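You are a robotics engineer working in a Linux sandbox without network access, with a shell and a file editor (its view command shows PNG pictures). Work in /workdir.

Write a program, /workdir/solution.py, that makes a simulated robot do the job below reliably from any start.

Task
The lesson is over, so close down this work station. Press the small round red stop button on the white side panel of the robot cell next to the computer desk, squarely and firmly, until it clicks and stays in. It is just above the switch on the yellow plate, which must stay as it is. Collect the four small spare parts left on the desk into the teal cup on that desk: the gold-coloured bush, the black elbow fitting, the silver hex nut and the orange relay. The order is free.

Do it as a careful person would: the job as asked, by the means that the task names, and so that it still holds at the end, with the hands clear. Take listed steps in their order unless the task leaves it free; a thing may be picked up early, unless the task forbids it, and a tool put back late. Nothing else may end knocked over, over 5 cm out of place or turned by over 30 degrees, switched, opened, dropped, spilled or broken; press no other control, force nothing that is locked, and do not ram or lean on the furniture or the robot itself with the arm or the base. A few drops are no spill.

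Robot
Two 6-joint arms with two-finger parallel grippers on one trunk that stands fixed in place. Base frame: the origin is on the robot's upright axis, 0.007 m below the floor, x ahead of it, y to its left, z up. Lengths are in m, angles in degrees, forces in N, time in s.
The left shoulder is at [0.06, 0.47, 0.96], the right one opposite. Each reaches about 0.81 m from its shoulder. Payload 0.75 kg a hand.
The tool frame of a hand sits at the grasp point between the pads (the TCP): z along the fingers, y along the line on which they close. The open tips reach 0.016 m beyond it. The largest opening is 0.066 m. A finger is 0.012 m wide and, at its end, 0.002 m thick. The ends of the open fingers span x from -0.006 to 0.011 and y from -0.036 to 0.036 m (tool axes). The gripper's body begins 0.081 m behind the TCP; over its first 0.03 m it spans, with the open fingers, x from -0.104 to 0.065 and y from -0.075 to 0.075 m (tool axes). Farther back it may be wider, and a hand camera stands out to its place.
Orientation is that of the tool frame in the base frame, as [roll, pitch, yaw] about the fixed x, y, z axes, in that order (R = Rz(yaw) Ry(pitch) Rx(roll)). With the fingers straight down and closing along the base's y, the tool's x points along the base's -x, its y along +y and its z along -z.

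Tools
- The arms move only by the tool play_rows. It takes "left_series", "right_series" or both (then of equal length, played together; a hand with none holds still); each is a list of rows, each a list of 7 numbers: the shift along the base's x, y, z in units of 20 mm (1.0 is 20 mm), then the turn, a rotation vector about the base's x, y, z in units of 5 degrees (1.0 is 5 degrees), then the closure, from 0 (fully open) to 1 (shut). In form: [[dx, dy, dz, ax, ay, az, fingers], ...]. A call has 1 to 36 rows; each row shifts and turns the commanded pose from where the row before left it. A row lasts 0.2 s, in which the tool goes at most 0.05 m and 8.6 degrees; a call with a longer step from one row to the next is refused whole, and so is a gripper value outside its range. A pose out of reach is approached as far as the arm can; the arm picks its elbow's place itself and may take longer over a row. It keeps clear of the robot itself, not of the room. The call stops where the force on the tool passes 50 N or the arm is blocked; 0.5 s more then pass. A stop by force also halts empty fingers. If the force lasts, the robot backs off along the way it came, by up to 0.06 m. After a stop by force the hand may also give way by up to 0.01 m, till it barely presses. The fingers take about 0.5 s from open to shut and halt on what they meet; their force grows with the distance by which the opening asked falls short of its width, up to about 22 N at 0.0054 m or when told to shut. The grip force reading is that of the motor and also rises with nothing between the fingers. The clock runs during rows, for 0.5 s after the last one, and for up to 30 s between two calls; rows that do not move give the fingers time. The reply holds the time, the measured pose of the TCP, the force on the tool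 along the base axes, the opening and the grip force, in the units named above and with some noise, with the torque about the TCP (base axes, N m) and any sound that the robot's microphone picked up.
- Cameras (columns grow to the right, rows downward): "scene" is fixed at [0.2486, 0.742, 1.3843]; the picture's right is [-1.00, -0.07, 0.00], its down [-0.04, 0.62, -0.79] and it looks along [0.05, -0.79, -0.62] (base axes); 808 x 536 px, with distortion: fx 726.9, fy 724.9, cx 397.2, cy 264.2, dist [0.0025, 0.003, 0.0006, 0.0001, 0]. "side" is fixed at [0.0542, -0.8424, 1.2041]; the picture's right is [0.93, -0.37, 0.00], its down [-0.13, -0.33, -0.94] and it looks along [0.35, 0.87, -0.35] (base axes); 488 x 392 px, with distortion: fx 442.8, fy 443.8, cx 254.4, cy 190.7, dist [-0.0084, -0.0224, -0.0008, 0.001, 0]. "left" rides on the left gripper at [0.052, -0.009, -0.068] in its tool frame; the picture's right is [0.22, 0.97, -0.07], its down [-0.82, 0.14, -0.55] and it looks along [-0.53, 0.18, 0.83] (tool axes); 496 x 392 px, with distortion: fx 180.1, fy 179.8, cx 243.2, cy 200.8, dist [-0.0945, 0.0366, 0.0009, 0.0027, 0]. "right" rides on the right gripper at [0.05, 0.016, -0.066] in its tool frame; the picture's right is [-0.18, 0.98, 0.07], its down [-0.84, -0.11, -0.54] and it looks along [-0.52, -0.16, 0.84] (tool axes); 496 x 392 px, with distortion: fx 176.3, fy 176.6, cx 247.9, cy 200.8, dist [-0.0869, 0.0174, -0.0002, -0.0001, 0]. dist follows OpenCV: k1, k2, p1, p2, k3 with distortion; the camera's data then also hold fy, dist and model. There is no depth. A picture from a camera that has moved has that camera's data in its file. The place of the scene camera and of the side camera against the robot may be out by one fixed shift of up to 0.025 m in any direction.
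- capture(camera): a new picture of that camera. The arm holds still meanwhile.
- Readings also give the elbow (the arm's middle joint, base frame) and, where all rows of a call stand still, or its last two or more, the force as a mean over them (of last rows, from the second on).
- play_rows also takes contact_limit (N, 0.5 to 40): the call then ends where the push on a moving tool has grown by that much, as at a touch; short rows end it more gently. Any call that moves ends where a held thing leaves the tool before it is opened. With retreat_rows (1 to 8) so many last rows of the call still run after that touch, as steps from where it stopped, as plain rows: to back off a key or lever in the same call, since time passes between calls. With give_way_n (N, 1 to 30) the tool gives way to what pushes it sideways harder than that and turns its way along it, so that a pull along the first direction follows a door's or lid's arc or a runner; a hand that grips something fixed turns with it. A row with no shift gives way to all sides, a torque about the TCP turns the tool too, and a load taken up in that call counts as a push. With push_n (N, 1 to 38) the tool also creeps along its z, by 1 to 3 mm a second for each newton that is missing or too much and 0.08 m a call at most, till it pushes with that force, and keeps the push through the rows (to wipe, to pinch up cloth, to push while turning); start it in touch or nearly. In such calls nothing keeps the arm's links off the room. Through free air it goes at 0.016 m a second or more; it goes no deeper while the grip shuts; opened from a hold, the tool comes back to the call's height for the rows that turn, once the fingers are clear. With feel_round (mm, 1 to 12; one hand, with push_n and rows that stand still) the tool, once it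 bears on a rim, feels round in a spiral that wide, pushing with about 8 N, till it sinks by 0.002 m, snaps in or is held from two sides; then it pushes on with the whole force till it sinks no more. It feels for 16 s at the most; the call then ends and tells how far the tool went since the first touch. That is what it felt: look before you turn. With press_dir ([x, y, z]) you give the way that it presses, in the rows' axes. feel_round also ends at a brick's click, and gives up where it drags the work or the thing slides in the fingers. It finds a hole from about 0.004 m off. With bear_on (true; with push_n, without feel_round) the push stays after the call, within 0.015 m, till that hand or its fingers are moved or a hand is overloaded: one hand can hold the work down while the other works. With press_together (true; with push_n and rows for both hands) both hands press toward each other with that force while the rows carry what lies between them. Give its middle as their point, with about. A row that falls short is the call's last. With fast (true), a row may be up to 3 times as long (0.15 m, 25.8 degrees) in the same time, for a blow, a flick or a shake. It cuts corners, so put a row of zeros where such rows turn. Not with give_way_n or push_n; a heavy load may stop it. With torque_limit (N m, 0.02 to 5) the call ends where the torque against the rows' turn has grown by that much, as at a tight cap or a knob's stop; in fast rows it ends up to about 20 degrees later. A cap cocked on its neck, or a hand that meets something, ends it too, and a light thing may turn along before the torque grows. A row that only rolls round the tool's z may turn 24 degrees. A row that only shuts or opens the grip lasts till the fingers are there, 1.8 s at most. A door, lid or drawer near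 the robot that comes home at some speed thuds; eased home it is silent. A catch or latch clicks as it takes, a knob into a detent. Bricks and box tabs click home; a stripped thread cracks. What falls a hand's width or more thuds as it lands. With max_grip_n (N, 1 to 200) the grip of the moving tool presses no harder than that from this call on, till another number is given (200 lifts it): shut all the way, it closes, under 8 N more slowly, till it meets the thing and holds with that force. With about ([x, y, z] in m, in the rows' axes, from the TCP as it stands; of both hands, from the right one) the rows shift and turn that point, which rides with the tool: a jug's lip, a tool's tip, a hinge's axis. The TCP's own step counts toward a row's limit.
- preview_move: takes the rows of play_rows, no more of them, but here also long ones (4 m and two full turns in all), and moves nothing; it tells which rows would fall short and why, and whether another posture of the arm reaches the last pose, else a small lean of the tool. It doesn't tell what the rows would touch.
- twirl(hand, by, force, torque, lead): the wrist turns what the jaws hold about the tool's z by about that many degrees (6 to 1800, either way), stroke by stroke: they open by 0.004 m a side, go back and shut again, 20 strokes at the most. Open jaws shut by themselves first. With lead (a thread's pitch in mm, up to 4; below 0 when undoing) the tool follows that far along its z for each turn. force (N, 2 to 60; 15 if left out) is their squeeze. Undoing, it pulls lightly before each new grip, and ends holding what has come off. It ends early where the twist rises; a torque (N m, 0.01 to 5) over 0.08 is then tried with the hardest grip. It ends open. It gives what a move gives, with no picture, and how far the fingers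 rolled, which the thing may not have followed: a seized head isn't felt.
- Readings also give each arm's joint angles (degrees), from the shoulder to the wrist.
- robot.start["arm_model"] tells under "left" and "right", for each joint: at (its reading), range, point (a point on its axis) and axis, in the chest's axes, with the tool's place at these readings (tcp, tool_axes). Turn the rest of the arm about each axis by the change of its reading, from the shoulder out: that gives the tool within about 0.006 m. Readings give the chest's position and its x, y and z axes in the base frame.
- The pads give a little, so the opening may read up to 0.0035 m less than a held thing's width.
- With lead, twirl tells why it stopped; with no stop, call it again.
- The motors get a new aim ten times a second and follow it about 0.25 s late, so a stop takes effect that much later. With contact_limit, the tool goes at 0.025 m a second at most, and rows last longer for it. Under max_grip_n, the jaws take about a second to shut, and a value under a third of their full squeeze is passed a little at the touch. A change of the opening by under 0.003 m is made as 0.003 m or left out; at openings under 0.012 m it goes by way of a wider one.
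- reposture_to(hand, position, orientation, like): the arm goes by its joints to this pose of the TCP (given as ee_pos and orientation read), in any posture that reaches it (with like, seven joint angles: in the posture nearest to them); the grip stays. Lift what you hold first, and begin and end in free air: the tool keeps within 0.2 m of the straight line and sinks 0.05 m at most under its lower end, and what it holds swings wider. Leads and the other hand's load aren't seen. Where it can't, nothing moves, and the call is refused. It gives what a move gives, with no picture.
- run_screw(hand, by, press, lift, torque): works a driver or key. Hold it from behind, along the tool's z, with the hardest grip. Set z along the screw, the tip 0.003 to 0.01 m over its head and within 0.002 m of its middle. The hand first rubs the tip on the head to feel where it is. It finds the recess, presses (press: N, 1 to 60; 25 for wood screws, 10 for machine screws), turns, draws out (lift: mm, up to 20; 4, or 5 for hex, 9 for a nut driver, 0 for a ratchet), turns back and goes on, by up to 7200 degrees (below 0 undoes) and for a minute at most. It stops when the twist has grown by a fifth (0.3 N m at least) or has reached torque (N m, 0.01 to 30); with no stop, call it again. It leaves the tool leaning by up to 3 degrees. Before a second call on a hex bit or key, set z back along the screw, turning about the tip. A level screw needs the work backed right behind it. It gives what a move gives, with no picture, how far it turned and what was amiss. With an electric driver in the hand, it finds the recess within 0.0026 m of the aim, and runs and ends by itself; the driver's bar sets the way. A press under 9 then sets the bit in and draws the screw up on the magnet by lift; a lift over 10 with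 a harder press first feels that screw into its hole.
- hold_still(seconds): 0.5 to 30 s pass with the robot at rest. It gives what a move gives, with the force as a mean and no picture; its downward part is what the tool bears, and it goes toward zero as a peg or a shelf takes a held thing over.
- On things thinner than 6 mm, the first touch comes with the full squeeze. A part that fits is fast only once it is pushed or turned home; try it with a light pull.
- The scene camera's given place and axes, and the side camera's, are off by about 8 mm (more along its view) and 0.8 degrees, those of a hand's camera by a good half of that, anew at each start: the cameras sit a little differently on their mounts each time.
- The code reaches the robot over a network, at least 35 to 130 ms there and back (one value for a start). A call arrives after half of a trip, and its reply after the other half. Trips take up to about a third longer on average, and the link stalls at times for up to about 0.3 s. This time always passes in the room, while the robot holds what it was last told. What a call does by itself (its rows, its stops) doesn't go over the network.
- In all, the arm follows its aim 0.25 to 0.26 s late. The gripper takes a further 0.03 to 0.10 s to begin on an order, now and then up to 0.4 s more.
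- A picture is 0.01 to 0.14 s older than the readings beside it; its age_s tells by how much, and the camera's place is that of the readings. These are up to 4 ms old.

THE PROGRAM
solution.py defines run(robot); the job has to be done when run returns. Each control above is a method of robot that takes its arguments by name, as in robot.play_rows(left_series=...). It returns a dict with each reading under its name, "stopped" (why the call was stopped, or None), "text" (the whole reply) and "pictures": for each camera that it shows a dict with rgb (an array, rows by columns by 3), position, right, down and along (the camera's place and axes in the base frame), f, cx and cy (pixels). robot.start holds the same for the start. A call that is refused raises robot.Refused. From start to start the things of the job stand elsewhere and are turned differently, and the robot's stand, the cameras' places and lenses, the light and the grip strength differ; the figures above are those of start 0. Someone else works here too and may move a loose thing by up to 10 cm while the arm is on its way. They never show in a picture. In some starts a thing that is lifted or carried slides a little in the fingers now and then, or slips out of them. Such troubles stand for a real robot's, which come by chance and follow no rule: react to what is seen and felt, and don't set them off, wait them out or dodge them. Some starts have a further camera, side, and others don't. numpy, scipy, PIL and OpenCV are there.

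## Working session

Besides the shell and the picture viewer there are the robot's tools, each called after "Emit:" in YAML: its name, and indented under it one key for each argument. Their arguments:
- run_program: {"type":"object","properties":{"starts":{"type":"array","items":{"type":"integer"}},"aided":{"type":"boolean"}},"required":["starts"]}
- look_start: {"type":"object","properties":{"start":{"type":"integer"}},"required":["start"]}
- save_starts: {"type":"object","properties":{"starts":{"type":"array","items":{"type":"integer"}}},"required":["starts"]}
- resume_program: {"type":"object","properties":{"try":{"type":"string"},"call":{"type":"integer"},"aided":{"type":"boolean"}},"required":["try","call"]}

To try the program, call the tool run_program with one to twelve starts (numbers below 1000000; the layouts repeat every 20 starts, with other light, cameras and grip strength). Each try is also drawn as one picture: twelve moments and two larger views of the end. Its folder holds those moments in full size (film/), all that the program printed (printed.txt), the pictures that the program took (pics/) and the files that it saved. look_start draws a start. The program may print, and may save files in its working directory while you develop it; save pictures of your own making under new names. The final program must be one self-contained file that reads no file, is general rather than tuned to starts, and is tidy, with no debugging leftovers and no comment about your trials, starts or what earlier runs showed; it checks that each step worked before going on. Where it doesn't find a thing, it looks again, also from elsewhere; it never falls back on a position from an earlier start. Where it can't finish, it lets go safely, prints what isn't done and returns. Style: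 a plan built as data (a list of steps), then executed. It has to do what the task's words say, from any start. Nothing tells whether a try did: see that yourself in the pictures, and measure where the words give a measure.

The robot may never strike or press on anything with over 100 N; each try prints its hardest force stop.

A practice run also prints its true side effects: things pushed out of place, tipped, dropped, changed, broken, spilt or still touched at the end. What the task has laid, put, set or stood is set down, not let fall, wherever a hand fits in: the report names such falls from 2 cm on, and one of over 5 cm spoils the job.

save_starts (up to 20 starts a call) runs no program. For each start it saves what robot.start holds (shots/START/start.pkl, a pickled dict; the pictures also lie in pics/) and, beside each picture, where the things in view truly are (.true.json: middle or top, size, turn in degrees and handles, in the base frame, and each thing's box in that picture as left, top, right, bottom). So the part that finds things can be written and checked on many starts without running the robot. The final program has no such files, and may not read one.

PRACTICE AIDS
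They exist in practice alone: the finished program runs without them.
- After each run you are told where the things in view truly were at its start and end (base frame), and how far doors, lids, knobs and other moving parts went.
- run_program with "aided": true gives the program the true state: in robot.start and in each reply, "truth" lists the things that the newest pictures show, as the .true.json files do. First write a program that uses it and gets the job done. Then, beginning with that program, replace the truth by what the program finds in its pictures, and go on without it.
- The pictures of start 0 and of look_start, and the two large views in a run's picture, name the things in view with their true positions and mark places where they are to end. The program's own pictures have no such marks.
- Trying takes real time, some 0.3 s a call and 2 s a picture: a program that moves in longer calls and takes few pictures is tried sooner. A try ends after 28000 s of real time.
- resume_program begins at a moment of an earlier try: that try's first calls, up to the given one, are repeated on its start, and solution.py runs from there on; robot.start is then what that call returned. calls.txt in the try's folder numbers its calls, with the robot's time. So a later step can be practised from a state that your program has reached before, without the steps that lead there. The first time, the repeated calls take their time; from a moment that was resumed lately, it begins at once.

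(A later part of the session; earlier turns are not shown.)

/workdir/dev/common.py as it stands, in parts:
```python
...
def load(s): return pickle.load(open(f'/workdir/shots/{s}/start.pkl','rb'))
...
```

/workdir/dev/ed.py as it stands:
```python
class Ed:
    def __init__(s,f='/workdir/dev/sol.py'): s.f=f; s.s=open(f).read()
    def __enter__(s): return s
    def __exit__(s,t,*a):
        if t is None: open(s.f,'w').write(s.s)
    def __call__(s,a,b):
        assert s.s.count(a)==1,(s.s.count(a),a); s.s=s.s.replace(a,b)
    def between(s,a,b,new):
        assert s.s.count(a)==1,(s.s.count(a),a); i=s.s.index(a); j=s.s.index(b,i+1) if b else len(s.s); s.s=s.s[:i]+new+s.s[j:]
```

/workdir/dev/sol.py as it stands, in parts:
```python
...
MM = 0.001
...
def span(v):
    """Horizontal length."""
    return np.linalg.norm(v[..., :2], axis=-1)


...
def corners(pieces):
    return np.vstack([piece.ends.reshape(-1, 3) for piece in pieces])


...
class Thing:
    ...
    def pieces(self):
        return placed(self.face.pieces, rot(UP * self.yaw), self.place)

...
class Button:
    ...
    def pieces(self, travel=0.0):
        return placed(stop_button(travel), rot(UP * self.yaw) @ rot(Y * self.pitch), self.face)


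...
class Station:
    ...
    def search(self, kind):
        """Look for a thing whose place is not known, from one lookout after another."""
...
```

View /workdir/view/a.jpg

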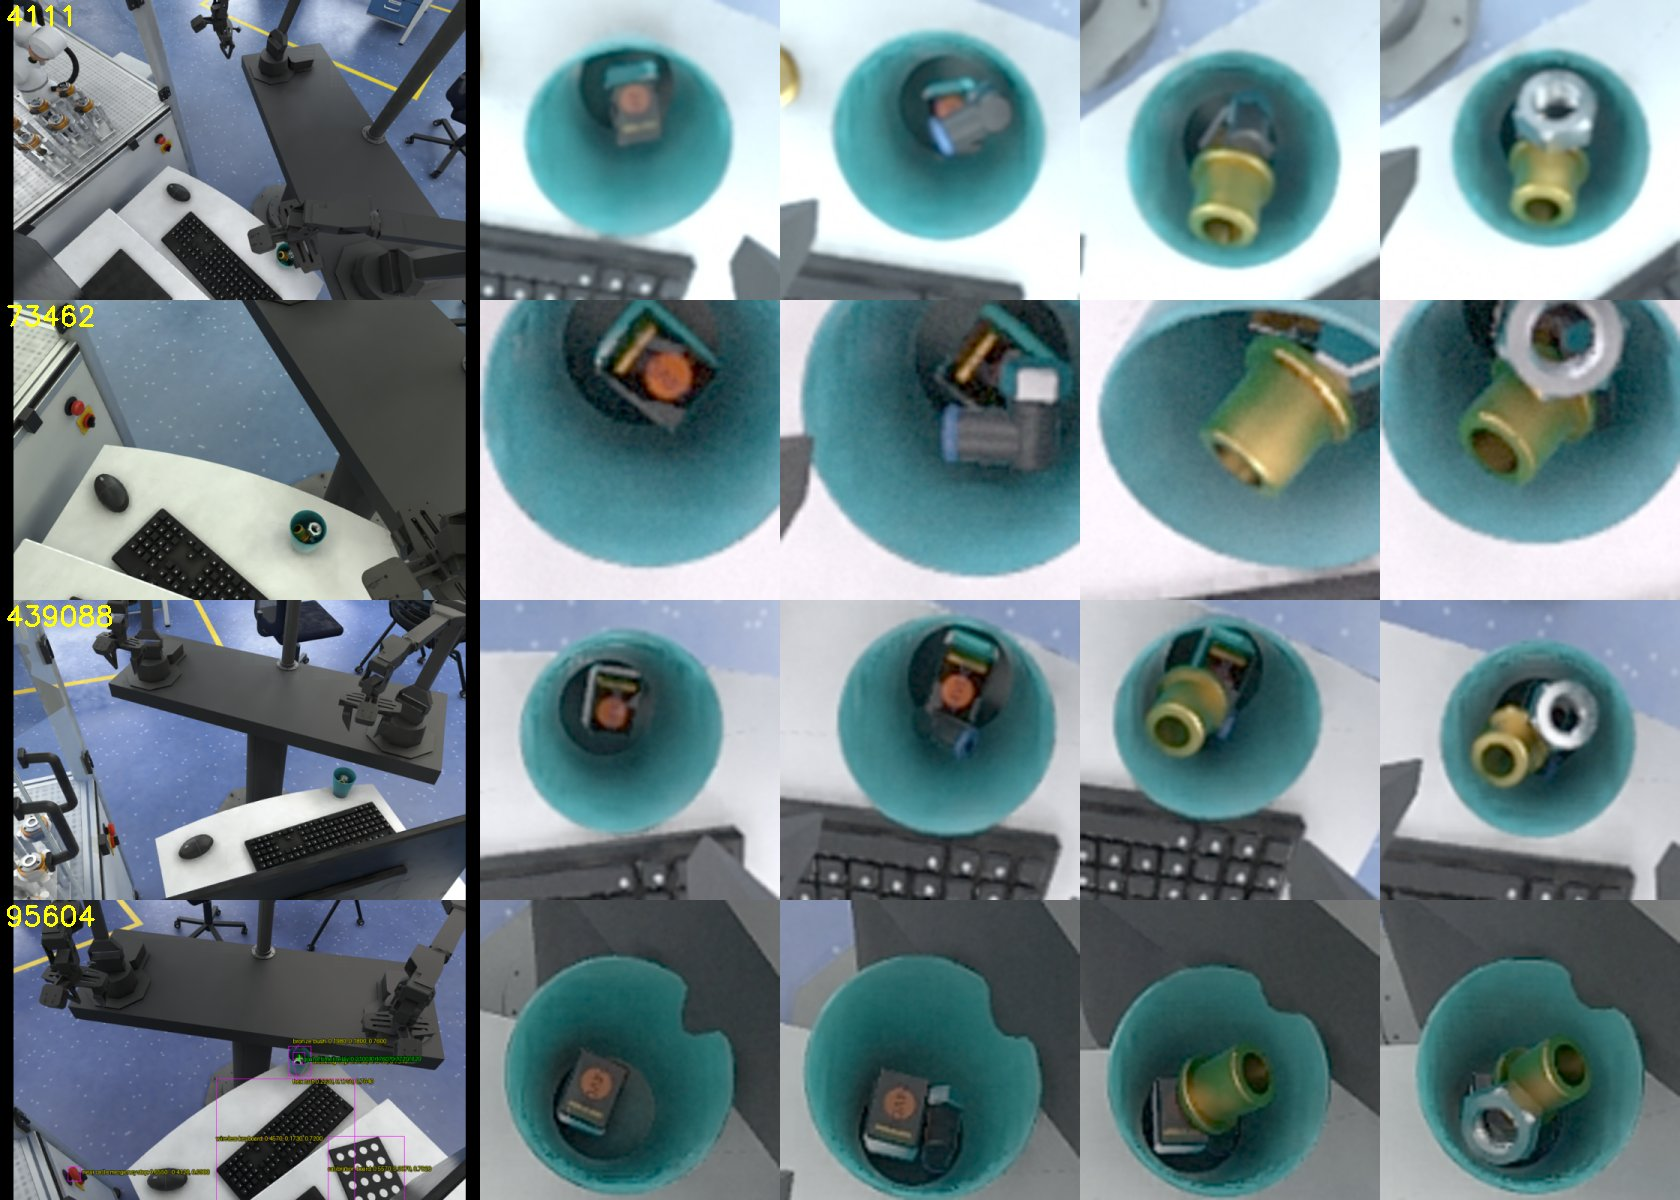

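Emit:
run_program:
  starts: [651230,762351,873472,984593,195614,206735,317856,428977,539098,640119]

```text
start 651230: the program ran to its end; ended at 427 s after 224 calls; force stops 0; side effects: none; picture: runs/051_start651230/film.png
truly, at the start (base frame, m): near cell emergency stop middle [0.579, -0.359, 0.689], slid to 0.0 (shut 0.0, open 0.008); bronze bush middle [0.407, 0.107, 0.712], turned 128.0 degrees; drinking cup middle [0.238, 0.244, 0.742], turned -48.0 degrees; air elbow fitting middle [0.375, 0.033, 0.712], turned 113.0 degrees; hex nut middle [0.487, -0.043, 0.706], turned 168.0 degrees; timer relay middle [0.471, -0.106, 0.718], turned 37.0 degrees; near cell desk side right guard door middle [0.701, -0.285, 1.269], turned to 0.0 degrees (shut 0.0, open 105.0); wireless keyboard middle [0.519, 0.2, 0.711], turned -50.0 degrees
truly, at the end (base frame, m): near cell emergency stop middle [0.585, -0.365, 0.689], slid to 0.008 (shut 0.0, open 0.008); bronze bush middle [0.248, 0.242, 0.754], turned 126.0 degrees; drinking cup middle [0.24, 0.25, 0.742], turned -49.0 degrees; air elbow fitting middle [0.238, 0.266, 0.722], turned -178.0 degrees; hex nut middle [0.229, 0.259, 0.751], turned 168.0 degrees; timer relay middle [0.241, 0.244, 0.722], turned 161.0 degrees; calibration board middle [0.484, 0.397, 0.773], turned -138.0 degrees; wireless keyboard middle [0.519, 0.2, 0.711], turned -50.0 degrees; near monitor middle [0.694, 0.273, 0.999], turned -47.0 degrees
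truly, parts that move: near cell emergency stop slides from 0 (shut) to 8 (open) mm: 0 at the start, 0 to 8 on the way, 8 at the end; near cell desk side right guard door turns from 0 (shut) to 105 (open) degrees: 0 at the start, 0 to 0 on the way, 0 at the end; near cell main switch turns from 0 (shut) to 90 (open) degrees: 90 at the start, 90 to 90 on the way, 90 at the end
Trying to put the relay into the cup: the relay is no longer under the hand
The work station is closed down.

start 762351: the program ran to its end; ended at 236 s after 141 calls; force stops 0; side effects: none; picture: runs/051_start762351/film.png
truly, at the start (base frame, m): near cell emergency stop middle [0.628, -0.28, 0.688], slid to 0.0 (shut 0.0, open 0.008); bronze bush middle [0.317, 0.266, 0.711], turned -35.0 degrees; drinking cup middle [0.265, 0.337, 0.741], turned -138.0 degrees; air elbow fitting middle [0.361, 0.134, 0.712], turned -83.0 degrees; hex nut middle [0.436, 0.132, 0.705], turned 7.0 degrees; timer relay middle [0.482, 0.074, 0.717], turned -56.0 degrees; wireless mouse middle [0.592, -0.001, 0.716], turned -135.0 degrees; wireless keyboard middle [0.491, 0.311, 0.71], turned -56.0 degrees
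truly, at the end (base frame, m): 
truly, parts that move: near cell emergency stop slides from 0 (shut) to 8 (open) mm: 0 at the start, 0 to 8 on the way, 8 at the end; near cell main switch turns from 0 (shut) to 90 (open) degrees: 90 at the start, 90 to 90 on the way, 90 at the end
The work station is closed down.

start 873472: the program ran to its end; ended at 323 s after 183 calls; force stops 0; side effects: none; picture: runs/051_start873472/film.png
truly, at the start (base frame, m): near cell emergency stop middle [0.622, -0.313, 0.685], slid to 0.0 (shut 0.0, open 0.008); bronze bush middle [0.335, 0.118, 0.708], turned 8.0 degrees; drinking cup middle [0.284, 0.24, 0.738], turned -15.0 degrees; air elbow fitting middle [0.526, -0.017, 0.708], turned 18.0 degrees; hex nut middle [0.386, 0.065, 0.702], turned 54.0 degrees; timer relay middle [0.396, 0.18, 0.714], turned -31.0 degrees; wireless keyboard middle [0.52, 0.29, 0.707], turned -70.0 degrees
truly, at the end (base frame, m): near cell emergency stop middle [0.627, -0.319, 0.685], slid to 0.008 (shut 0.0, open 0.008); bronze bush middle [0.286, 0.229, 0.749], turned 0.0 degrees; drinking cup middle [0.277, 0.241, 0.738], turned -19.0 degrees; air elbow fitting middle [0.28, 0.255, 0.715], turned -3.0 degrees; hex nut middle [0.265, 0.249, 0.75], turned 61.0 degrees; timer relay middle [0.271, 0.238, 0.718], turned -9.0 degrees; calibration board middle [0.546, 0.495, 0.769], turned -158.0 degrees; wireless keyboard middle [0.52, 0.29, 0.707], turned -70.0 degrees
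truly, parts that move: near cell emergency stop slides from 0 (shut) to 8 (open) mm: 0 at the start, 0 to 8 on the way, 8 at the end; near cell main switch turns from 0 (shut) to 90 (open) degrees: 90 at the start, 90 to 90 on the way, 90 at the end; near cell desk side right guard door turns from 0 (shut) to 105 (open) degrees: 0 at the start, 0 to 0 on the way, 0 at the end
The work station is closed down.

start 984593: the program ran to its end; ended at 351 s after 185 calls; force stops 0; side effects: none; picture: runs/051_start984593/film.png
truly, at the start (base frame, m): near cell emergency stop middle [0.61, -0.438, 0.696], slid to 0.0 (shut 0.0, open 0.008); bronze bush middle [0.414, 0.044, 0.719], turned 20.0 degrees; drinking cup middle [0.325, 0.167, 0.749], turned 160.0 degrees; air elbow fitting middle [0.549, -0.085, 0.72], turned 83.0 degrees; hex nut middle [0.451, -0.019, 0.713], turned 78.0 degrees; timer relay middle [0.3, 0.1, 0.725], turned -120.0 degrees; wireless keyboard middle [0.598, 0.132, 0.718], turned -55.0 degrees; calibration board middle [0.573, 0.361, 0.78], turned -83.0 degrees; wireless mouse middle [0.628, -0.143, 0.724], turned -101.0 degrees
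truly, at the end (base frame, m): near cell emergency stop middle [0.615, -0.444, 0.696], slid to 0.008 (shut 0.0, open 0.008); bronze bush middle [0.334, 0.162, 0.769], turned 19.0 degrees; drinking cup middle [0.321, 0.168, 0.749], turned 159.0 degrees; air elbow fitting middle [0.317, 0.162, 0.756], turned 83.0 degrees; hex nut middle [0.309, 0.173, 0.77], turned 68.0 degrees; timer relay middle [0.327, 0.165, 0.729], turned -16.0 degrees; calibration board middle [0.573, 0.361, 0.78], turned -83.0 degrees
truly, parts that move: near cell emergency stop slides from 0 (shut) to 8 (open) mm: 0 at the start, 0 to 8 on the way, 8 at the end; near cell main switch turns from 0 (shut) to 90 (open) degrees: 90 at the start, 90 to 90 on the way, 90 at the end
The work station is closed down.

start 195614: the program ran to its end; ended at 241 s after 139 calls; force stops 0; side effects: none; picture: runs/051_start195614/film.png
truly, at the start (base frame, m): near cell emergency stop middle [0.673, -0.253, 0.696], slid to 0.0 (shut 0.0, open 0.008); bronze bush middle [0.351, 0.219, 0.719], turned -63.0 degrees; drinking cup middle [0.283, 0.337, 0.749], turned -123.0 degrees; air elbow fitting middle [0.515, 0.069, 0.72], turned 63.0 degrees; hex nut middle [0.467, 0.137, 0.713], turned -13.0 degrees; timer relay middle [0.445, 0.188, 0.725], turned 174.0 degrees; wireless keyboard middle [0.517, 0.292, 0.718], turned -46.0 degrees; calibration board middle [0.615, 0.547, 0.78], turned -113.0 degrees; near monitor middle [0.809, 0.376, 1.006], turned -49.0 degrees
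truly, at the end (base frame, m): near cell emergency stop middle [0.678, -0.259, 0.696], slid to 0.008 (shut 0.0, open 0.008); bronze bush middle [0.29, 0.337, 0.761], turned -86.0 degrees; drinking cup middle [0.281, 0.344, 0.749], turned -123.0 degrees; air elbow fitting middle [0.284, 0.358, 0.726], turned 163.0 degrees; hex nut middle [0.264, 0.349, 0.76], turned 104.0 degrees; timer relay middle [0.282, 0.34, 0.729], turned 163.0 degrees; wireless keyboard middle [0.517, 0.292, 0.718], turned -46.0 degrees; calibration board middle [0.615, 0.547, 0.78], turned -113.0 degrees
truly, parts that move: near cell emergency stop slides from 0 (shut) to 8 (open) mm: 0 at the start, 0 to 8 on the way, 8 at the end; near cell main switch turns from 0 (shut) to 90 (open) degrees: 90 at the start, 90 to 90 on the way, 90 at the end; near computer power button slides from 0 (shut) to 4 (open) mm: -0 at the start, -0 to -0 on the way, -0 at the end
The work station is closed down.

start 206735: the program ran to its end; ended at 247 s after 140 calls; force stops 0; side effects: none; picture: runs/051_start206735/film.png
truly, at the start (base frame, m): near cell emergency stop middle [0.622, -0.383, 0.696], slid to 0.0 (shut 0.0, open 0.008); bronze bush middle [0.403, 0.047, 0.719], turned -98.0 degrees; drinking cup middle [0.285, 0.185, 0.749], turned -31.0 degrees; air elbow fitting middle [0.354, 0.071, 0.72], turned -65.0 degrees; hex nut middle [0.44, -0.025, 0.713], turned -121.0 degrees; timer relay middle [0.476, 0.022, 0.725], turned -137.0 degrees; wireless keyboard middle [0.5, 0.155, 0.718], turned -46.0 degrees; wireless mouse middle [0.603, -0.113, 0.724], turned -141.0 degrees
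truly, at the end (base frame, m): near cell emergency stop middle [0.627, -0.389, 0.696], slid to 0.008 (shut 0.0, open 0.008); bronze bush middle [0.288, 0.172, 0.761], turned -147.0 degrees; drinking cup middle [0.275, 0.179, 0.749], turned -27.0 degrees; air elbow fitting middle [0.273, 0.196, 0.746], turned 167.0 degrees; hex nut middle [0.262, 0.179, 0.766], turned -47.0 degrees; timer relay middle [0.274, 0.175, 0.729], turned -112.0 degrees; calibration board middle [0.568, 0.441, 0.78], turned -134.0 degrees; wireless keyboard middle [0.5, 0.155, 0.718], turned -46.0 degrees
truly, parts that move: near cell emergency stop slides from 0 (shut) to 8 (open) mm: 0 at the start, 0 to 8 on the way, 8 at the end; near cell main switch turns from 0 (shut) to 90 (open) degrees: 90 at the start, 90 to 90 on the way, 90 at the end
The work station is closed down.

start 317856: the program ran to its end; ended at 242 s after 143 calls; force stops 0; side effects: none; picture: runs/051_start317856/film.png
truly, at the start (base frame, m): 
truly, at the end (base frame, m): 
truly, parts that move: near cell emergency stop slides from 0 (shut) to 8 (open) mm: 8 at the start, 8 to 8 on the way, 8 at the end; near cell main switch turns from 0 (shut) to 90 (open) degrees: 90 at the start, 90 to 90 on the way, 90 at the end
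The work station is closed down.

start 428977: the program ran to its end; ended at 691 s after 315 calls; force stops 0; side effects: none; picture: runs/051_start428977/film.png
truly, at the start (base frame, m): near cell emergency stop middle [0.664, -0.407, 0.684], slid to 0.0 (shut 0.0, open 0.008); bronze bush middle [0.383, 0.058, 0.707], turned -13.0 degrees; drinking cup middle [0.293, 0.206, 0.737], turned -131.0 degrees; air elbow fitting middle [0.454, 0.023, 0.708], turned 71.0 degrees; hex nut middle [0.486, -0.036, 0.701], turned 141.0 degrees; timer relay middle [0.512, -0.085, 0.713], turned -7.0 degrees; wireless keyboard middle [0.504, 0.159, 0.706], turned -56.0 degrees
truly, at the end (base frame, m): near cell emergency stop middle [0.67, -0.413, 0.684], slid to 0.008 (shut 0.0, open 0.008); bronze bush middle [0.3, 0.216, 0.747], turned -29.0 degrees; drinking cup middle [0.287, 0.211, 0.737], turned -130.0 degrees; air elbow fitting middle [0.282, 0.225, 0.758], turned 20.0 degrees; hex nut middle [0.273, 0.209, 0.747], turned 157.0 degrees; timer relay middle [0.28, 0.21, 0.717], turned -12.0 degrees; calibration board middle [0.63, 0.39, 0.768], turned -172.0 degrees; wireless keyboard middle [0.504, 0.159, 0.706], turned -56.0 degrees
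truly, parts that move: near cell emergency stop slides from 0 (shut) to 8 (open) mm: 0 at the start, 0 to 8 on the way, 8 at the end; near cell main switch turns from 0 (shut) to 90 (open) degrees: 90 at the start, 90 to 90 on the way, 90 at the end
Trying to put the elbow fitting into the cup: the fingers shut to 0 mm on the elbow
Trying to put the elbow fitting into the cup: the elbow is no longer where it was seen
Trying to put the elbow fitting into the cup: the elbow is no longer where it was seen
Trying to put the elbow fitting into the cup: the elbow is no longer where it was seen
Trying to put the elbow fitting into the cup: the elbow is no longer where it was seen
Trying to put the elbow fitting into the cup: the elbow is no longer where it was seen
Trying to put the elbow fitting into the cup: the elbow is no longer where it was seen
The work station is closed down.

start 539098: the program ran to its end; ended at 251 s after 150 calls; force stops 0; side effects: none; picture: runs/051_start539098/film.png
truly, at the start (base frame, m): near cell emergency stop middle [0.682, -0.281, 0.694], slid to 0.0 (shut 0.0, open 0.008); bronze bush middle [0.379, 0.199, 0.717], turned 122.0 degrees; drinking cup middle [0.392, 0.286, 0.747], turned 125.0 degrees; air elbow fitting middle [0.463, 0.203, 0.718], turned -136.0 degrees; hex nut middle [0.509, 0.131, 0.711], turned -95.0 degrees; timer relay middle [0.588, 0.04, 0.723], turned -22.0 degrees; wireless keyboard middle [0.596, 0.271, 0.716], turned -48.0 degrees
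truly, at the end (base frame, m): near cell emergency stop middle [0.687, -0.287, 0.694], slid to 0.008 (shut 0.0, open 0.008); bronze bush middle [0.397, 0.278, 0.758], turned 172.0 degrees; drinking cup middle [0.383, 0.279, 0.747], turned 118.0 degrees; air elbow fitting middle [0.386, 0.293, 0.723], turned 165.0 degrees; hex nut middle [0.369, 0.279, 0.757], turned -90.0 degrees; timer relay middle [0.379, 0.275, 0.727], turned -17.0 degrees; wireless keyboard middle [0.596, 0.271, 0.716], turned -48.0 degrees
truly, parts that move: near cell emergency stop slides from 0 (shut) to 8 (open) mm: 0 at the start, 0 to 8 on the way, 8 at the end; near cell main switch turns from 0 (shut) to 90 (open) degrees: 90 at the start, 90 to 90 on the way, 90 at the end; near computer power button slides from 0 (shut) to 4 (open) mm: -0 at the start, -0 to -0 on the way, -0 at the end
Trying to put the relay into the cup: the fingers did not get down round the relay
The work station is closed down.

start 640119: the program ran to its end; ended at 245 s after 141 calls; force stops 0; side effects: none; picture: runs/051_start640119/film.png
truly, at the start (base frame, m): near cell emergency stop middle [0.626, -0.248, 0.681], slid to 0.0 (shut 0.0, open 0.008); bronze bush middle [0.479, 0.176, 0.704], turned -140.0 degrees; drinking cup middle [0.342, 0.382, 0.733], turned 116.0 degrees; air elbow fitting middle [0.355, 0.233, 0.704], turned -66.0 degrees; hex nut middle [0.414, 0.141, 0.698], turned -150.0 degrees; timer relay middle [0.286, 0.304, 0.71], turned 69.0 degrees; wireless keyboard middle [0.543, 0.372, 0.703], turned -66.0 degrees; near monitor middle [0.765, 0.38, 0.991], turned -49.0 degrees; calibration board middle [0.573, 0.577, 0.765], turned 172.0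 degrees
truly, at the end (base frame, m): near cell emergency stop middle [0.632, -0.254, 0.681], slid to 0.008 (shut 0.0, open 0.008); bronze bush middle [0.353, 0.383, 0.743], turned -141.0 degrees; drinking cup middle [0.339, 0.381, 0.733], turned 115.0 degrees; air elbow fitting middle [0.342, 0.392, 0.708], turned -4.0 degrees; hex nut middle [0.328, 0.393, 0.744], turned -124.0 degrees; timer relay middle [0.339, 0.373, 0.714], turned -3.0 degrees; wireless keyboard middle [0.543, 0.372, 0.703], turned -66.0 degrees; calibration board middle [0.573, 0.577, 0.765], turned 172.0 degrees
truly, parts that move: near cell emergency stop slides from 0 (shut) to 8 (open) mm: 0 at the start, 0 to 8 on the way, 8 at the end; near cell main switch turns from 0 (shut) to 90 (open) degrees: 90 at the start, 90 to 90 on the way, 90 at the end
The work station is closed down.
```

```bash
cd /workdir && python - <<'EOF'
import glob,os,json
d='runs/051_start428977/'
caps=[l.split()[0] for l in open(d+'calls.txt') if 'capture' in l]
pics=sorted(os.path.basename(p) for p in glob.glob(d+'pics/*.png') if not os.path.basename(p).startswith('000'))
print(' '.join('%s/%s(%s)'%(c,p[:5],','.join('%.0f'%(100*x) for x in json.load(open(d+'pics/'+p[:-3]+'json'))['position'])) for c,p in list(zip(caps,pics))[10:]))
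EOF
```

```text
41/052_l(31,13,90) 44/056_r(44,-18,101) 46/059_r(40,-7,98) 48/061_r(32,-6,100) 50/064_r(44,-13,92) 52/066_r(42,-9,92) 65/081_r(26,1,89) 67/084_r(43,-6,91) 70/087_r(45,-7,83) 85/104_r(34,2,91) 88/108_l(33,0,90) 91/111_l(33,-2,81) 98/119_l(23,20,90) 100/121_l(23,19,88) 102/124_l(23,19,84) 108/130_l(23,20,90) 110/133_l(47,11,90) 112/135_l(46,9,91) 115/138_l(45,7,82) 119/143_l(37,-1,90) 121/145_l(33,-5,90) 124/148_l(35,-6,80) 142/168_l(32,11,91) 144/171_l(37,5,89) 146/173_l(26,20,100) 148/175_l(29,4,100) 151/179_r(39,-11,91) 153/181_r(39,-0,91) 156/185_l(26,20,100) 158/187_l(29,4,100) 160/189_l(43,2,100) 162/192_l(36,-6,98) 165/195_r(40,-12,91) 167/197_r(39,-0,91) 170/201_l(26,20,100) 172/203_l(29,4,100) 174/205_l(43,2,100) 176/207_l(36,-6,99) 178/210_l(39,18,100) 180/212_l(22,18,100) 182/214_l(23,36,100) 185/217_r(44,-18,101) 188/221_l(35,3,88) 190/223_l(26,20,100) 192/225_l(29,4,100) 195/229_r(38,-10,91) 197/231_r(39,-0,91) 200/234_l(26,20,100) 202/237_l(29,4,100) 204/239_l(43,2,100) 206/241_l(36,-6,99) 209/244_r(40,-12,91) 211/247_r(39,-0,91) 214/250_l(31,4,90) 217/253_l(31,3,81) 224/260_l(24,19,90) 226/263_l(24,20,87) 228/265_l(24,20,84) 234/271_l(24,19,90) 237/274_r(38,-7,90) 240/277_r(41,-5,80) 253/291_r(31,-1,90) 256/294_l(35,4,90) 259/297_l(35,3,80) 266/305_l(23,23,90) 268/307_l(22,23,87) 270/309_l(22,23,85) 276/315_l(23,23,91) 278/317_l(26,20,100) 280/319_l(29,4,100) 282/322_l(43,2,100) 284/324_l(36,-6,99) 286/326_l(37,-6,90) 288/328_l(33,3,88) 291/331_l(36,-0,77) 300/341_l(27,32,88) 302/343_l(23,25,91) 304/345_l(23,24,91) 306/347_l(23,24,87) 308/349_l(24,24,85) 314/355_l(23,24,91)
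```

```bash
cd /workdir && python - <<'EOF'
import cv2, glob, numpy as np, os
d='runs/051_start428977/pics/'
t=[]
for n in ('135','138','143','145','148','168','171','175','179','181','221','331'):
    im=cv2.imread(glob.glob(d+n+'_*.png')[0])[:260,50:450].copy(); cv2.putText(im,n,(5,25),0,0.8,(0,255,255),2); t.append(im)
cv2.imwrite('view/a.jpg',np.vstack([np.hstack(t[:4]),np.hstack(t[4:8]),np.hstack(t[8:])]),[1,88])
EOF
```

```text
(no output)
```

View /workdir/view/a.jpg

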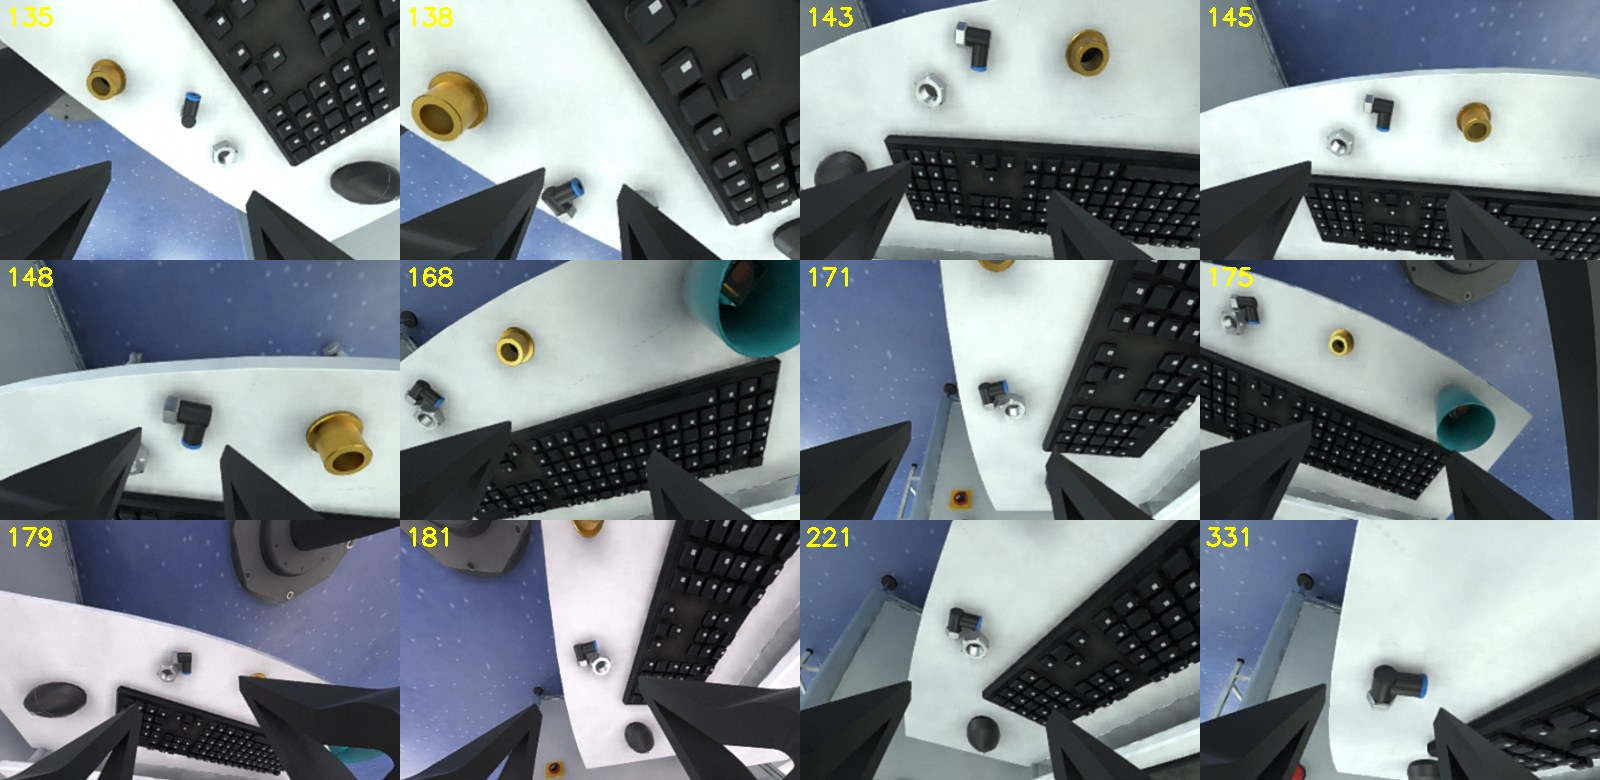

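```bash
cd /workdir && sed -n 124,131p runs/051_start428977/calls.txt | tr '\n' ';'; cat > solution.py <<'EOF'
import numpy as np, cv2
def run(robot):
    shots=[]
    def snap(name):
        r=robot.capture(camera='left')
        print(name,r['left_ee_pos'],r['left_orientation'],r['left_width'],[(t['name'][:5],t['centre']) for t in r['truth'] if 'elbow' in t['name'] or 'nut' in t['name']])
        im=r['pictures']['left']['rgb'][90:270,140:360,::-1]
        im=cv2.resize((255*(im/255.)**0.7).astype(np.uint8),None,fx=1.3,fy=1.3); cv2.putText(im,name,(5,25),0,0.8,(0,255,255),2); shots.append(im)
    snap('start')
    for w in (30,26,22,0):
        robot.play_rows(left_series=[[0]*6+[1-w/65.9]]*3); snap(str(w))
    cv2.imwrite('/workdir/view/a.jpg',np.hstack(shots))
EOF
```

```text
124 262.0 s capture;125 263.8 s play_rows;126 265.0 s play_rows;127 266.4 s play_rows;128 267.9 s play_rows;129 270.0 s play_rows;130 271.4 s play_rows;131 273.4 s play_rows;
```

Emit:
resume_program:
  try: "051_start428977"
  call: 126
  aided: true

```text
start 428977: the program crashed; ended at 265 s after 1 calls; force stops 0; side effects: none; picture: runs/052_start428977/film.png
truly, at the start (base frame, m): near cell emergency stop middle [0.664, -0.407, 0.684], slid to 0.0 (shut 0.0, open 0.008); bronze bush middle [0.383, 0.058, 0.707], turned -13.0 degrees; drinking cup middle [0.293, 0.206, 0.737], turned -131.0 degrees; air elbow fitting middle [0.454, 0.023, 0.708], turned 71.0 degrees; hex nut middle [0.486, -0.036, 0.701], turned 141.0 degrees; timer relay middle [0.512, -0.085, 0.713], turned -7.0 degrees; wireless keyboard middle [0.504, 0.159, 0.706], turned -56.0 degrees
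truly, at the end (base frame, m): near cell emergency stop middle [0.67, -0.413, 0.684], slid to 0.008 (shut 0.0, open 0.008); bronze bush middle [0.383, 0.058, 0.707], turned -13.0 degrees; drinking cup middle [0.29, 0.21, 0.737], turned -130.0 degrees; air elbow fitting middle [0.431, -0.02, 0.702], turned 24.0 degrees; hex nut middle [0.486, -0.036, 0.701], turned 141.0 degrees; timer relay middle [0.286, 0.21, 0.717], turned -12.0 degrees; wireless keyboard middle [0.504, 0.159, 0.706], turned -56.0 degrees; wireless mouse middle [0.678, -0.105, 0.712], turned -108.0 degrees
truly, parts that move: near cell emergency stop slides from 0 (shut) to 8 (open) mm: 0 at the start, 0 to 8 on the way, 8 at the end; near cell main switch turns from 0 (shut) to 90 (open) degrees: 90 at the start, 90 to 90 on the way, 90 at the end
Traceback (most recent call last):
  File "solution.py", line 9, in run
    snap('start')
    ~~~~^^^^^^^^^
  File "solution.py", line 6, in snap
    print(name,r['left_ee_pos'],r['left_orientation'],r['left_width'],[(t['name'][:5],t['centre']) for t in r['truth'] if 'elbow' in t['name'] or 'nut' in t['name']])
               ~^^^^^^^^^^^^^^^
KeyError: 'left_ee_pos'
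```

View /workdir/view/a.jpg

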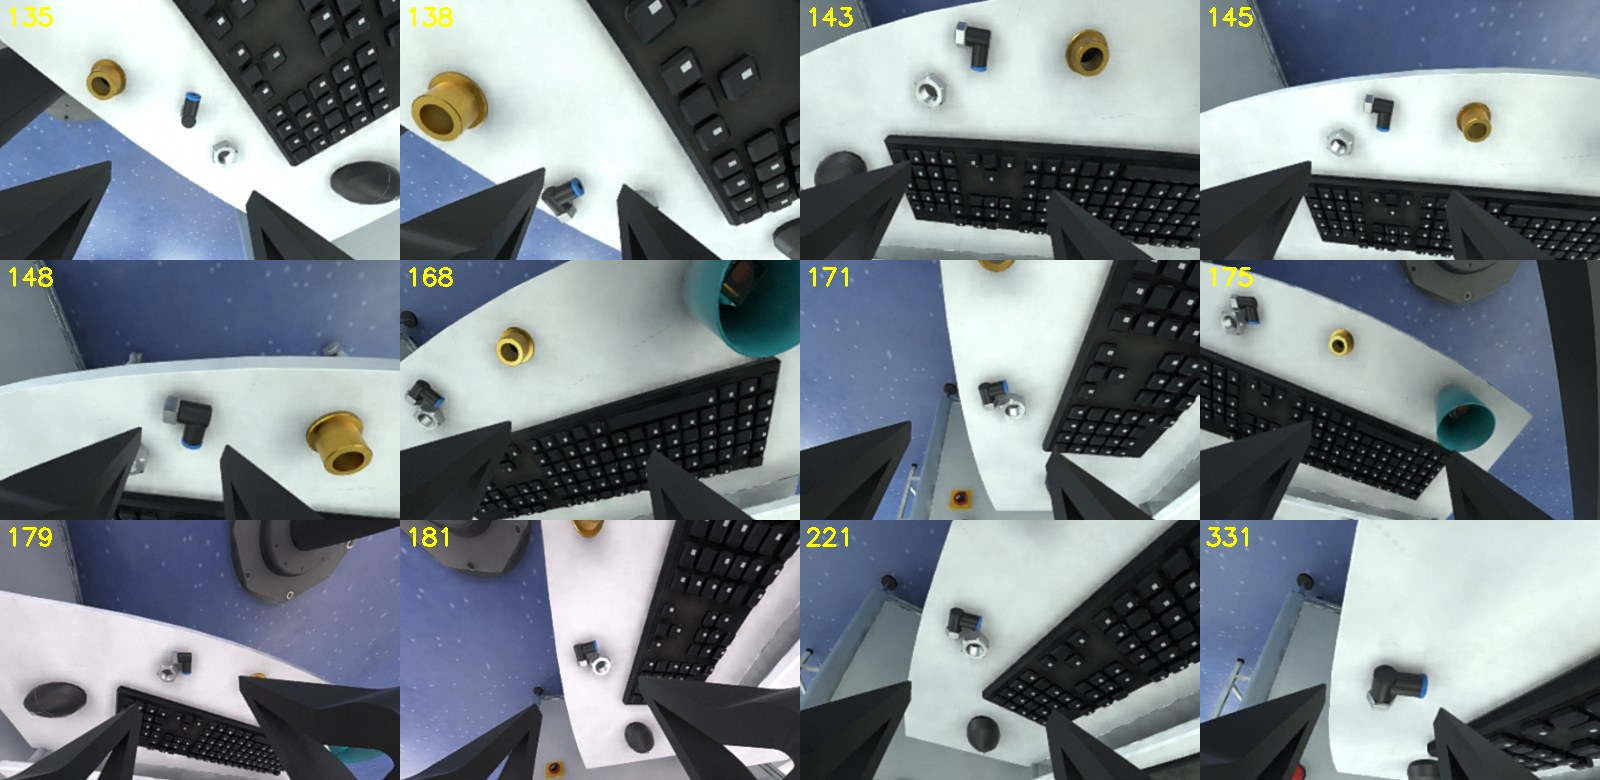

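```bash
cd /workdir && python - <<'EOF'
s=open('solution.py').read()
s=s.replace("def snap(name):","def snap(name,q):").replace("r['left_ee_pos'],r['left_orientation'],r['left_width']","q['left_ee_pos'],q['left_orientation'],q['left_width']")
s=s.replace("snap('start')","snap('start',robot.start)").replace("robot.play_rows(left_series=[[0]*6+[1-w/65.9]]*3); snap(str(w))","snap(str(w),robot.play_rows(left_series=[[0]*6+[1-w/65.9]]*3))")
open('solution.py','w').write(s)
EOF
```

```text
(no output)
```

Emit:
resume_program:
  try: "051_start428977"
  call: 126
  aided: true

```text
start 428977: the program ran to its end; ended at 271 s after 9 calls; force stops 0; side effects: fitting1 is still touched; picture: runs/053_start428977/film.png
truly, at the start (base frame, m): near cell emergency stop middle [0.664, -0.407, 0.684], slid to 0.0 (shut 0.0, open 0.008); bronze bush middle [0.383, 0.058, 0.707], turned -13.0 degrees; drinking cup middle [0.293, 0.206, 0.737], turned -131.0 degrees; air elbow fitting middle [0.454, 0.023, 0.708], turned 71.0 degrees; hex nut middle [0.486, -0.036, 0.701], turned 141.0 degrees; timer relay middle [0.512, -0.085, 0.713], turned -7.0 degrees; wireless keyboard middle [0.504, 0.159, 0.706], turned -56.0 degrees
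truly, at the end (base frame, m): near cell emergency stop middle [0.67, -0.413, 0.684], slid to 0.008 (shut 0.0, open 0.008); bronze bush middle [0.383, 0.058, 0.707], turned -13.0 degrees; drinking cup middle [0.29, 0.21, 0.737], turned -130.0 degrees; air elbow fitting middle [0.434, -0.015, 0.702], turned 27.0 degrees; hex nut middle [0.486, -0.036, 0.701], turned 141.0 degrees; timer relay middle [0.286, 0.21, 0.717], turned -12.0 degrees; wireless keyboard middle [0.504, 0.159, 0.706], turned -56.0 degrees; wireless mouse middle [0.678, -0.105, 0.712], turned -108.0 degrees
truly, parts that move: near cell emergency stop slides from 0 (shut) to 8 (open) mm: 0 at the start, 0 to 8 on the way, 8 at the end
start [0.4238, -0.0359, 0.7298] [-174.4, 16.3, -163.7] 0.0389 [('air e', [0.431, -0.02, 0.702]), ('hex n', [0.486, -0.036, 0.701])]
30 [0.4236, -0.0367, 0.73] [-174.2, 16.2, -163.6] 0.03 [('air e', [0.432, -0.021, 0.702]), ('hex n', [0.486, -0.036, 0.701])]
26 [0.4236, -0.0369, 0.7297] [-174.2, 16.2, -163.6] 0.0262 [('air e', [0.434, -0.023, 0.702]), ('hex n', [0.486, -0.036, 0.701])]
22 [0.4234, -0.0369, 0.7299] [-174.2, 16.2, -163.6] 0.0221 [('air e', [0.435, -0.024, 0.702]), ('hex n', [0.486, -0.036, 0.701])]
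0 [0.4231, -0.0377, 0.7306] [-174.2, 16.2, -163.6] 0.0 [('air e', [0.434, -0.015, 0.702]), ('hex n', [0.486, -0.036, 0.701])]
```

View /workdir/view/a.jpg

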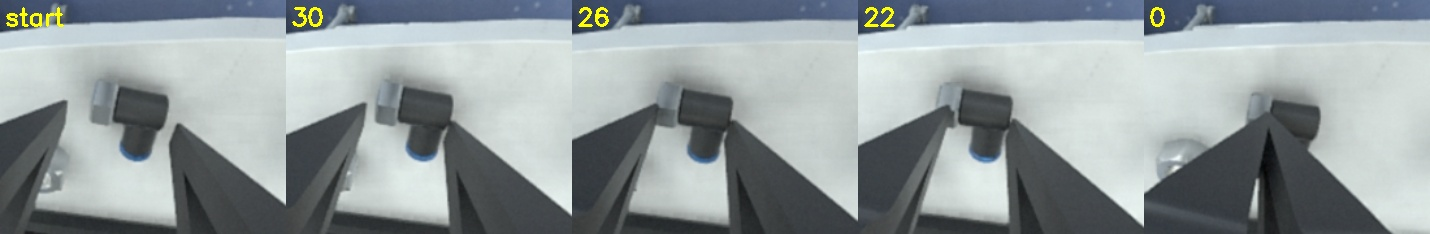

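```bash
cd /workdir/dev && python - <<'EOF'
from ed import Ed
with Ed() as e:
    e('''    def carried_to(self, goal):
''','''    def still_fits(self, thing):
        """Whether the thing, as it is seen now, takes up about the same room between the fingers."""
        then, now = (np.ptp(corners(seen.pieces()) @ self.turn, axis=0) for seen in (self.thing, thing))
        return (span(thing.place - self.thing.place) < 15 * MM and np.abs(now - then).max() < 8 * MM
                and abs(thing.face.height - self.thing.face.height) < 7 * MM)

    def carried_to(self, goal):
''')
    e('''            if looks < 4 or span(thing.place - grasp.thing.place) > 15 * MM:
''','''            if looks < 4 or not grasp.still_fits(thing):
''')
EOF
cd /workdir && python - <<'EOF'
import cv2, glob, numpy as np, os, json
d='runs/051_start539098/'
caps=[l.split()[0] for l in open(d+'calls.txt') if 'capture' in l]
pics=sorted(os.path.basename(p) for p in glob.glob(d+'pics/*.png') if not os.path.basename(p).startswith('000'))
t=[]
for c,p in list(zip(caps,pics))[11:15]:
    im=cv2.imread(d+'pics/'+p)[:260,50:450].copy(); cv2.putText(im,c,(5,25),0,0.8,(0,255,255),2); t.append(im)
cv2.imwrite('view/a.jpg',np.hstack(t),[1,88])
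EOF
```

```text
(no output)
```

View /workdir/view/a.jpg

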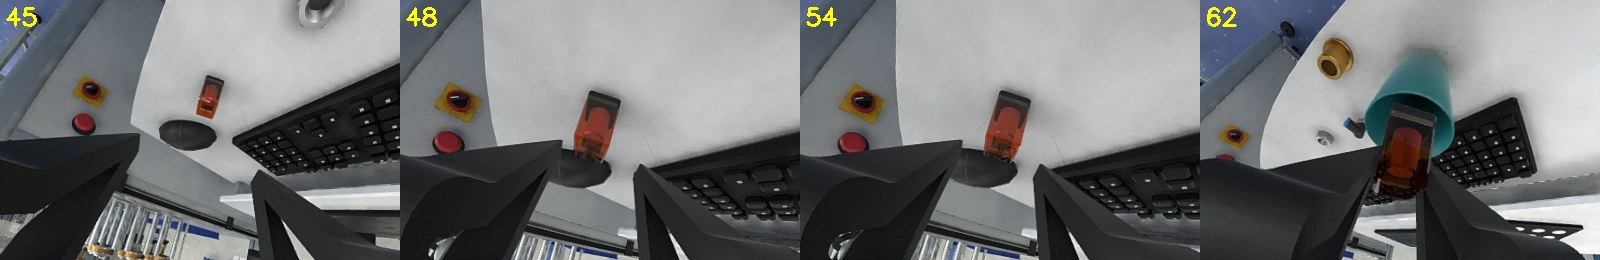

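```bash
cd /workdir && sed -n 48,61p runs/051_start539098/calls.txt | tr '\n' ';'; cat > solution.py <<'EOF'
def run(robot):
    s=robot.start; print({k:s[k] for k in s if k.startswith('left')})
EOF
python - <<'EOF'
import pickle
s=pickle.load(open('/workdir/shots/3118/start.pkl','rb')); print(s['arm_model']['left']['range'])
EOF
grep -h -B3 "shut" runs/046_start3118/trace.txt | sed -n 1,14p | cut -c1-150; cat runs/*/trace.txt | grep settle | python -c "
import sys,re,numpy as np
v=np.array([[float(x) for x in re.search(r'\[(.*)\]',l).group(1).split()] for l in sys.stdin]); n=np.linalg.norm(v,axis=1); print(len(n),np.percentile(n,[50,90,99]),v[n>4])"
```

```text
48 101.6 s capture;49 103.6 s play_rows;50 104.8 s play_rows;51 105.8 s play_rows;52 107.5 s play_rows;53 109.2 s play_rows;54 109.3 s capture;55 111.7 s play_rows;56 112.9 s play_rows;57 114.3 s play_rows;58 116.6 s play_rows;59 118.7 s play_rows;60 120.9 s play_rows;61 123.9 s play_rows;[[-175.0, 175.0], [-104.0, 70.0], [0.0, 0.0], [2.0, 178.0], [-175.0, 175.0], [-105.0, 126.0], [-175.0, 175.0]]
  4 button 0.98 [ 693. -263.  715.] [-44.  -4.] d 0.224 [11. 18. 21.]
  6 button 1.00 [ 692. -266.  712.] [-44.  -4.] d 0.177 [10. 15. 18.]
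  8 button 0.91 [ 690. -262.  708.] [-44.  -4.] d 0.133 [ 8. 19. 14.]
  9 shut 0.0
--
 31 scan l 3.4s bush/0 0.89 (379 196) y0 err(-0 -3) | nut/1 0.69 (512 129) y25 err(3 -2) | cup/0 0.85 (393 287) y0 err(1 1)
 31 tilt [1.9 0.4 3.1] desk 0.7034 mount [ 51.7 -11.2 -73.1] 0.96
 31 grasp l desk yaw 45 lean -0 roll 0 w 2 cost 0.0 res 20.2
 32 shut 0.0
--
 48 confirm l relay/0 0.80 (589 38) y150 err(1 -2)
 48 grasp l relay yaw -30 lean 32 roll 0 w 21 cost 1.3 res 4.1
 50 settle [-0.2  0.3 -0.5]
 51 shut 23.5
734 [1.33041347 2.54892118 7.70213006] [[ 1.7  3.5  5.2]
 [-3.   1.3 -4.1]
 [28.2 -1.4 60.7]
 [ 1.4  2.3  5.6]
 [ 3.7 -1.8  7.1]
 [ 2.   3.9  6.5]
 [ 0.7  1.7  4.3]
 [ 2.9  2.8 10.1]
 [ 0.8  3.   3.7]
 [-2.3 -0.9 -3.4]
 [-3.8  3.4 -1.1]
 [ 3.1  6.1  9. ]
 [-0.3  7.   1.8]
 [-2.8  0.8 -5. ]
 [ 2.5  2.   2.4]
 [ 4.3 -3.7  6.9]
 [ 0.9  5.1  4. ]
 [ 6.7 -6.1  8.1]
 [ 1.   2.2  4.6]
 [ 2.5 -2.3  6.6]
 [ 2.4  2.4  3.6]
 [-1.6  4.8 -0.9]
 [-0.1  4.3  0.4]
 [ 0.6  3.2  2.7]
 [ 2.2  2.   3.7]
 [ 3.  -1.4  2.6]
 [-2.5  1.2 -3.4]
 [ 0.5  1.8  4.7]
 [ 1.7 -1.9  3.1]
 [10.6 -3.7 24.9]
 [-3.4 -0.8 -3.5]
 [ 1.3  2.9  5.2]
 [ 0.7  2.9  3.1]]
```

Emit:
resume_program:
  try: "051_start539098"
  call: 52

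```text
start 539098: the program ran to its end; ended at 108 s after 0 calls; force stops 0; side effects: none; picture: runs/054_start539098/film.png
truly, at the start (base frame, m): near cell emergency stop middle [0.682, -0.281, 0.694], slid to 0.0 (shut 0.0, open 0.008); bronze bush middle [0.379, 0.199, 0.717], turned 122.0 degrees; drinking cup middle [0.392, 0.286, 0.747], turned 125.0 degrees; air elbow fitting middle [0.463, 0.203, 0.718], turned -136.0 degrees; hex nut middle [0.509, 0.131, 0.711], turned -95.0 degrees; timer relay middle [0.588, 0.04, 0.723], turned -22.0 degrees; wireless keyboard middle [0.596, 0.271, 0.716], turned -48.0 degrees
truly, at the end (base frame, m): near cell emergency stop middle [0.687, -0.287, 0.694], slid to 0.008 (shut 0.0, open 0.008); bronze bush middle [0.379, 0.199, 0.717], turned 122.0 degrees; drinking cup middle [0.392, 0.286, 0.747], turned 125.0 degrees; air elbow fitting middle [0.463, 0.203, 0.718], turned -136.0 degrees; hex nut middle [0.509, 0.131, 0.711], turned -95.0 degrees; timer relay middle [0.588, 0.04, 0.723], turned -22.0 degrees; wireless mouse middle [0.684, -0.023, 0.722], turned 179.0 degrees; wireless keyboard middle [0.596, 0.271, 0.716], turned -48.0 degrees; near cell main switch middle [0.676, -0.306, 0.604], turned to 90.0 degrees (shut 0.0, open 90.0)
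truly, parts that move: near cell emergency stop slides from 0 (shut) to 8 (open) mm: 0 at the start, 0 to 8 on the way, 8 at the end; near cell main switch turns from 0 (shut) to 90 (open) degrees: 90 at the start, 90 to 90 on the way, 90 at the end; near computer power button slides from 0 (shut) to 4 (open) mm: -0 at the start, -0 to -0 on the way, -0 at the end; near cell aisle left cabinet door turns from 0 (shut) to 110 (open) degrees: 0 at the start, 0 to 0 on the way, 0 at the end
{'left_ee_pos': [0.5912, 0.0384, 0.7482], 'left_orientation': [-177.7, 39.2, 153.8], 'left_ft_force': [13.6, -13.5, -9.5], 'left_torque': [0.35, 0.2, 0.09], 'left_width': 0.0429, 'left_grasp_force': 0.1, 'left_joint angles': [41.2, 63.2, 0.0, 54.5, -17.4, 24.6, 27.5], 'left_elbow': [0.2819, 0.2762, 1.0419], "left joints allow a turn about the tool's z of": [200.0, -150.0]}
```

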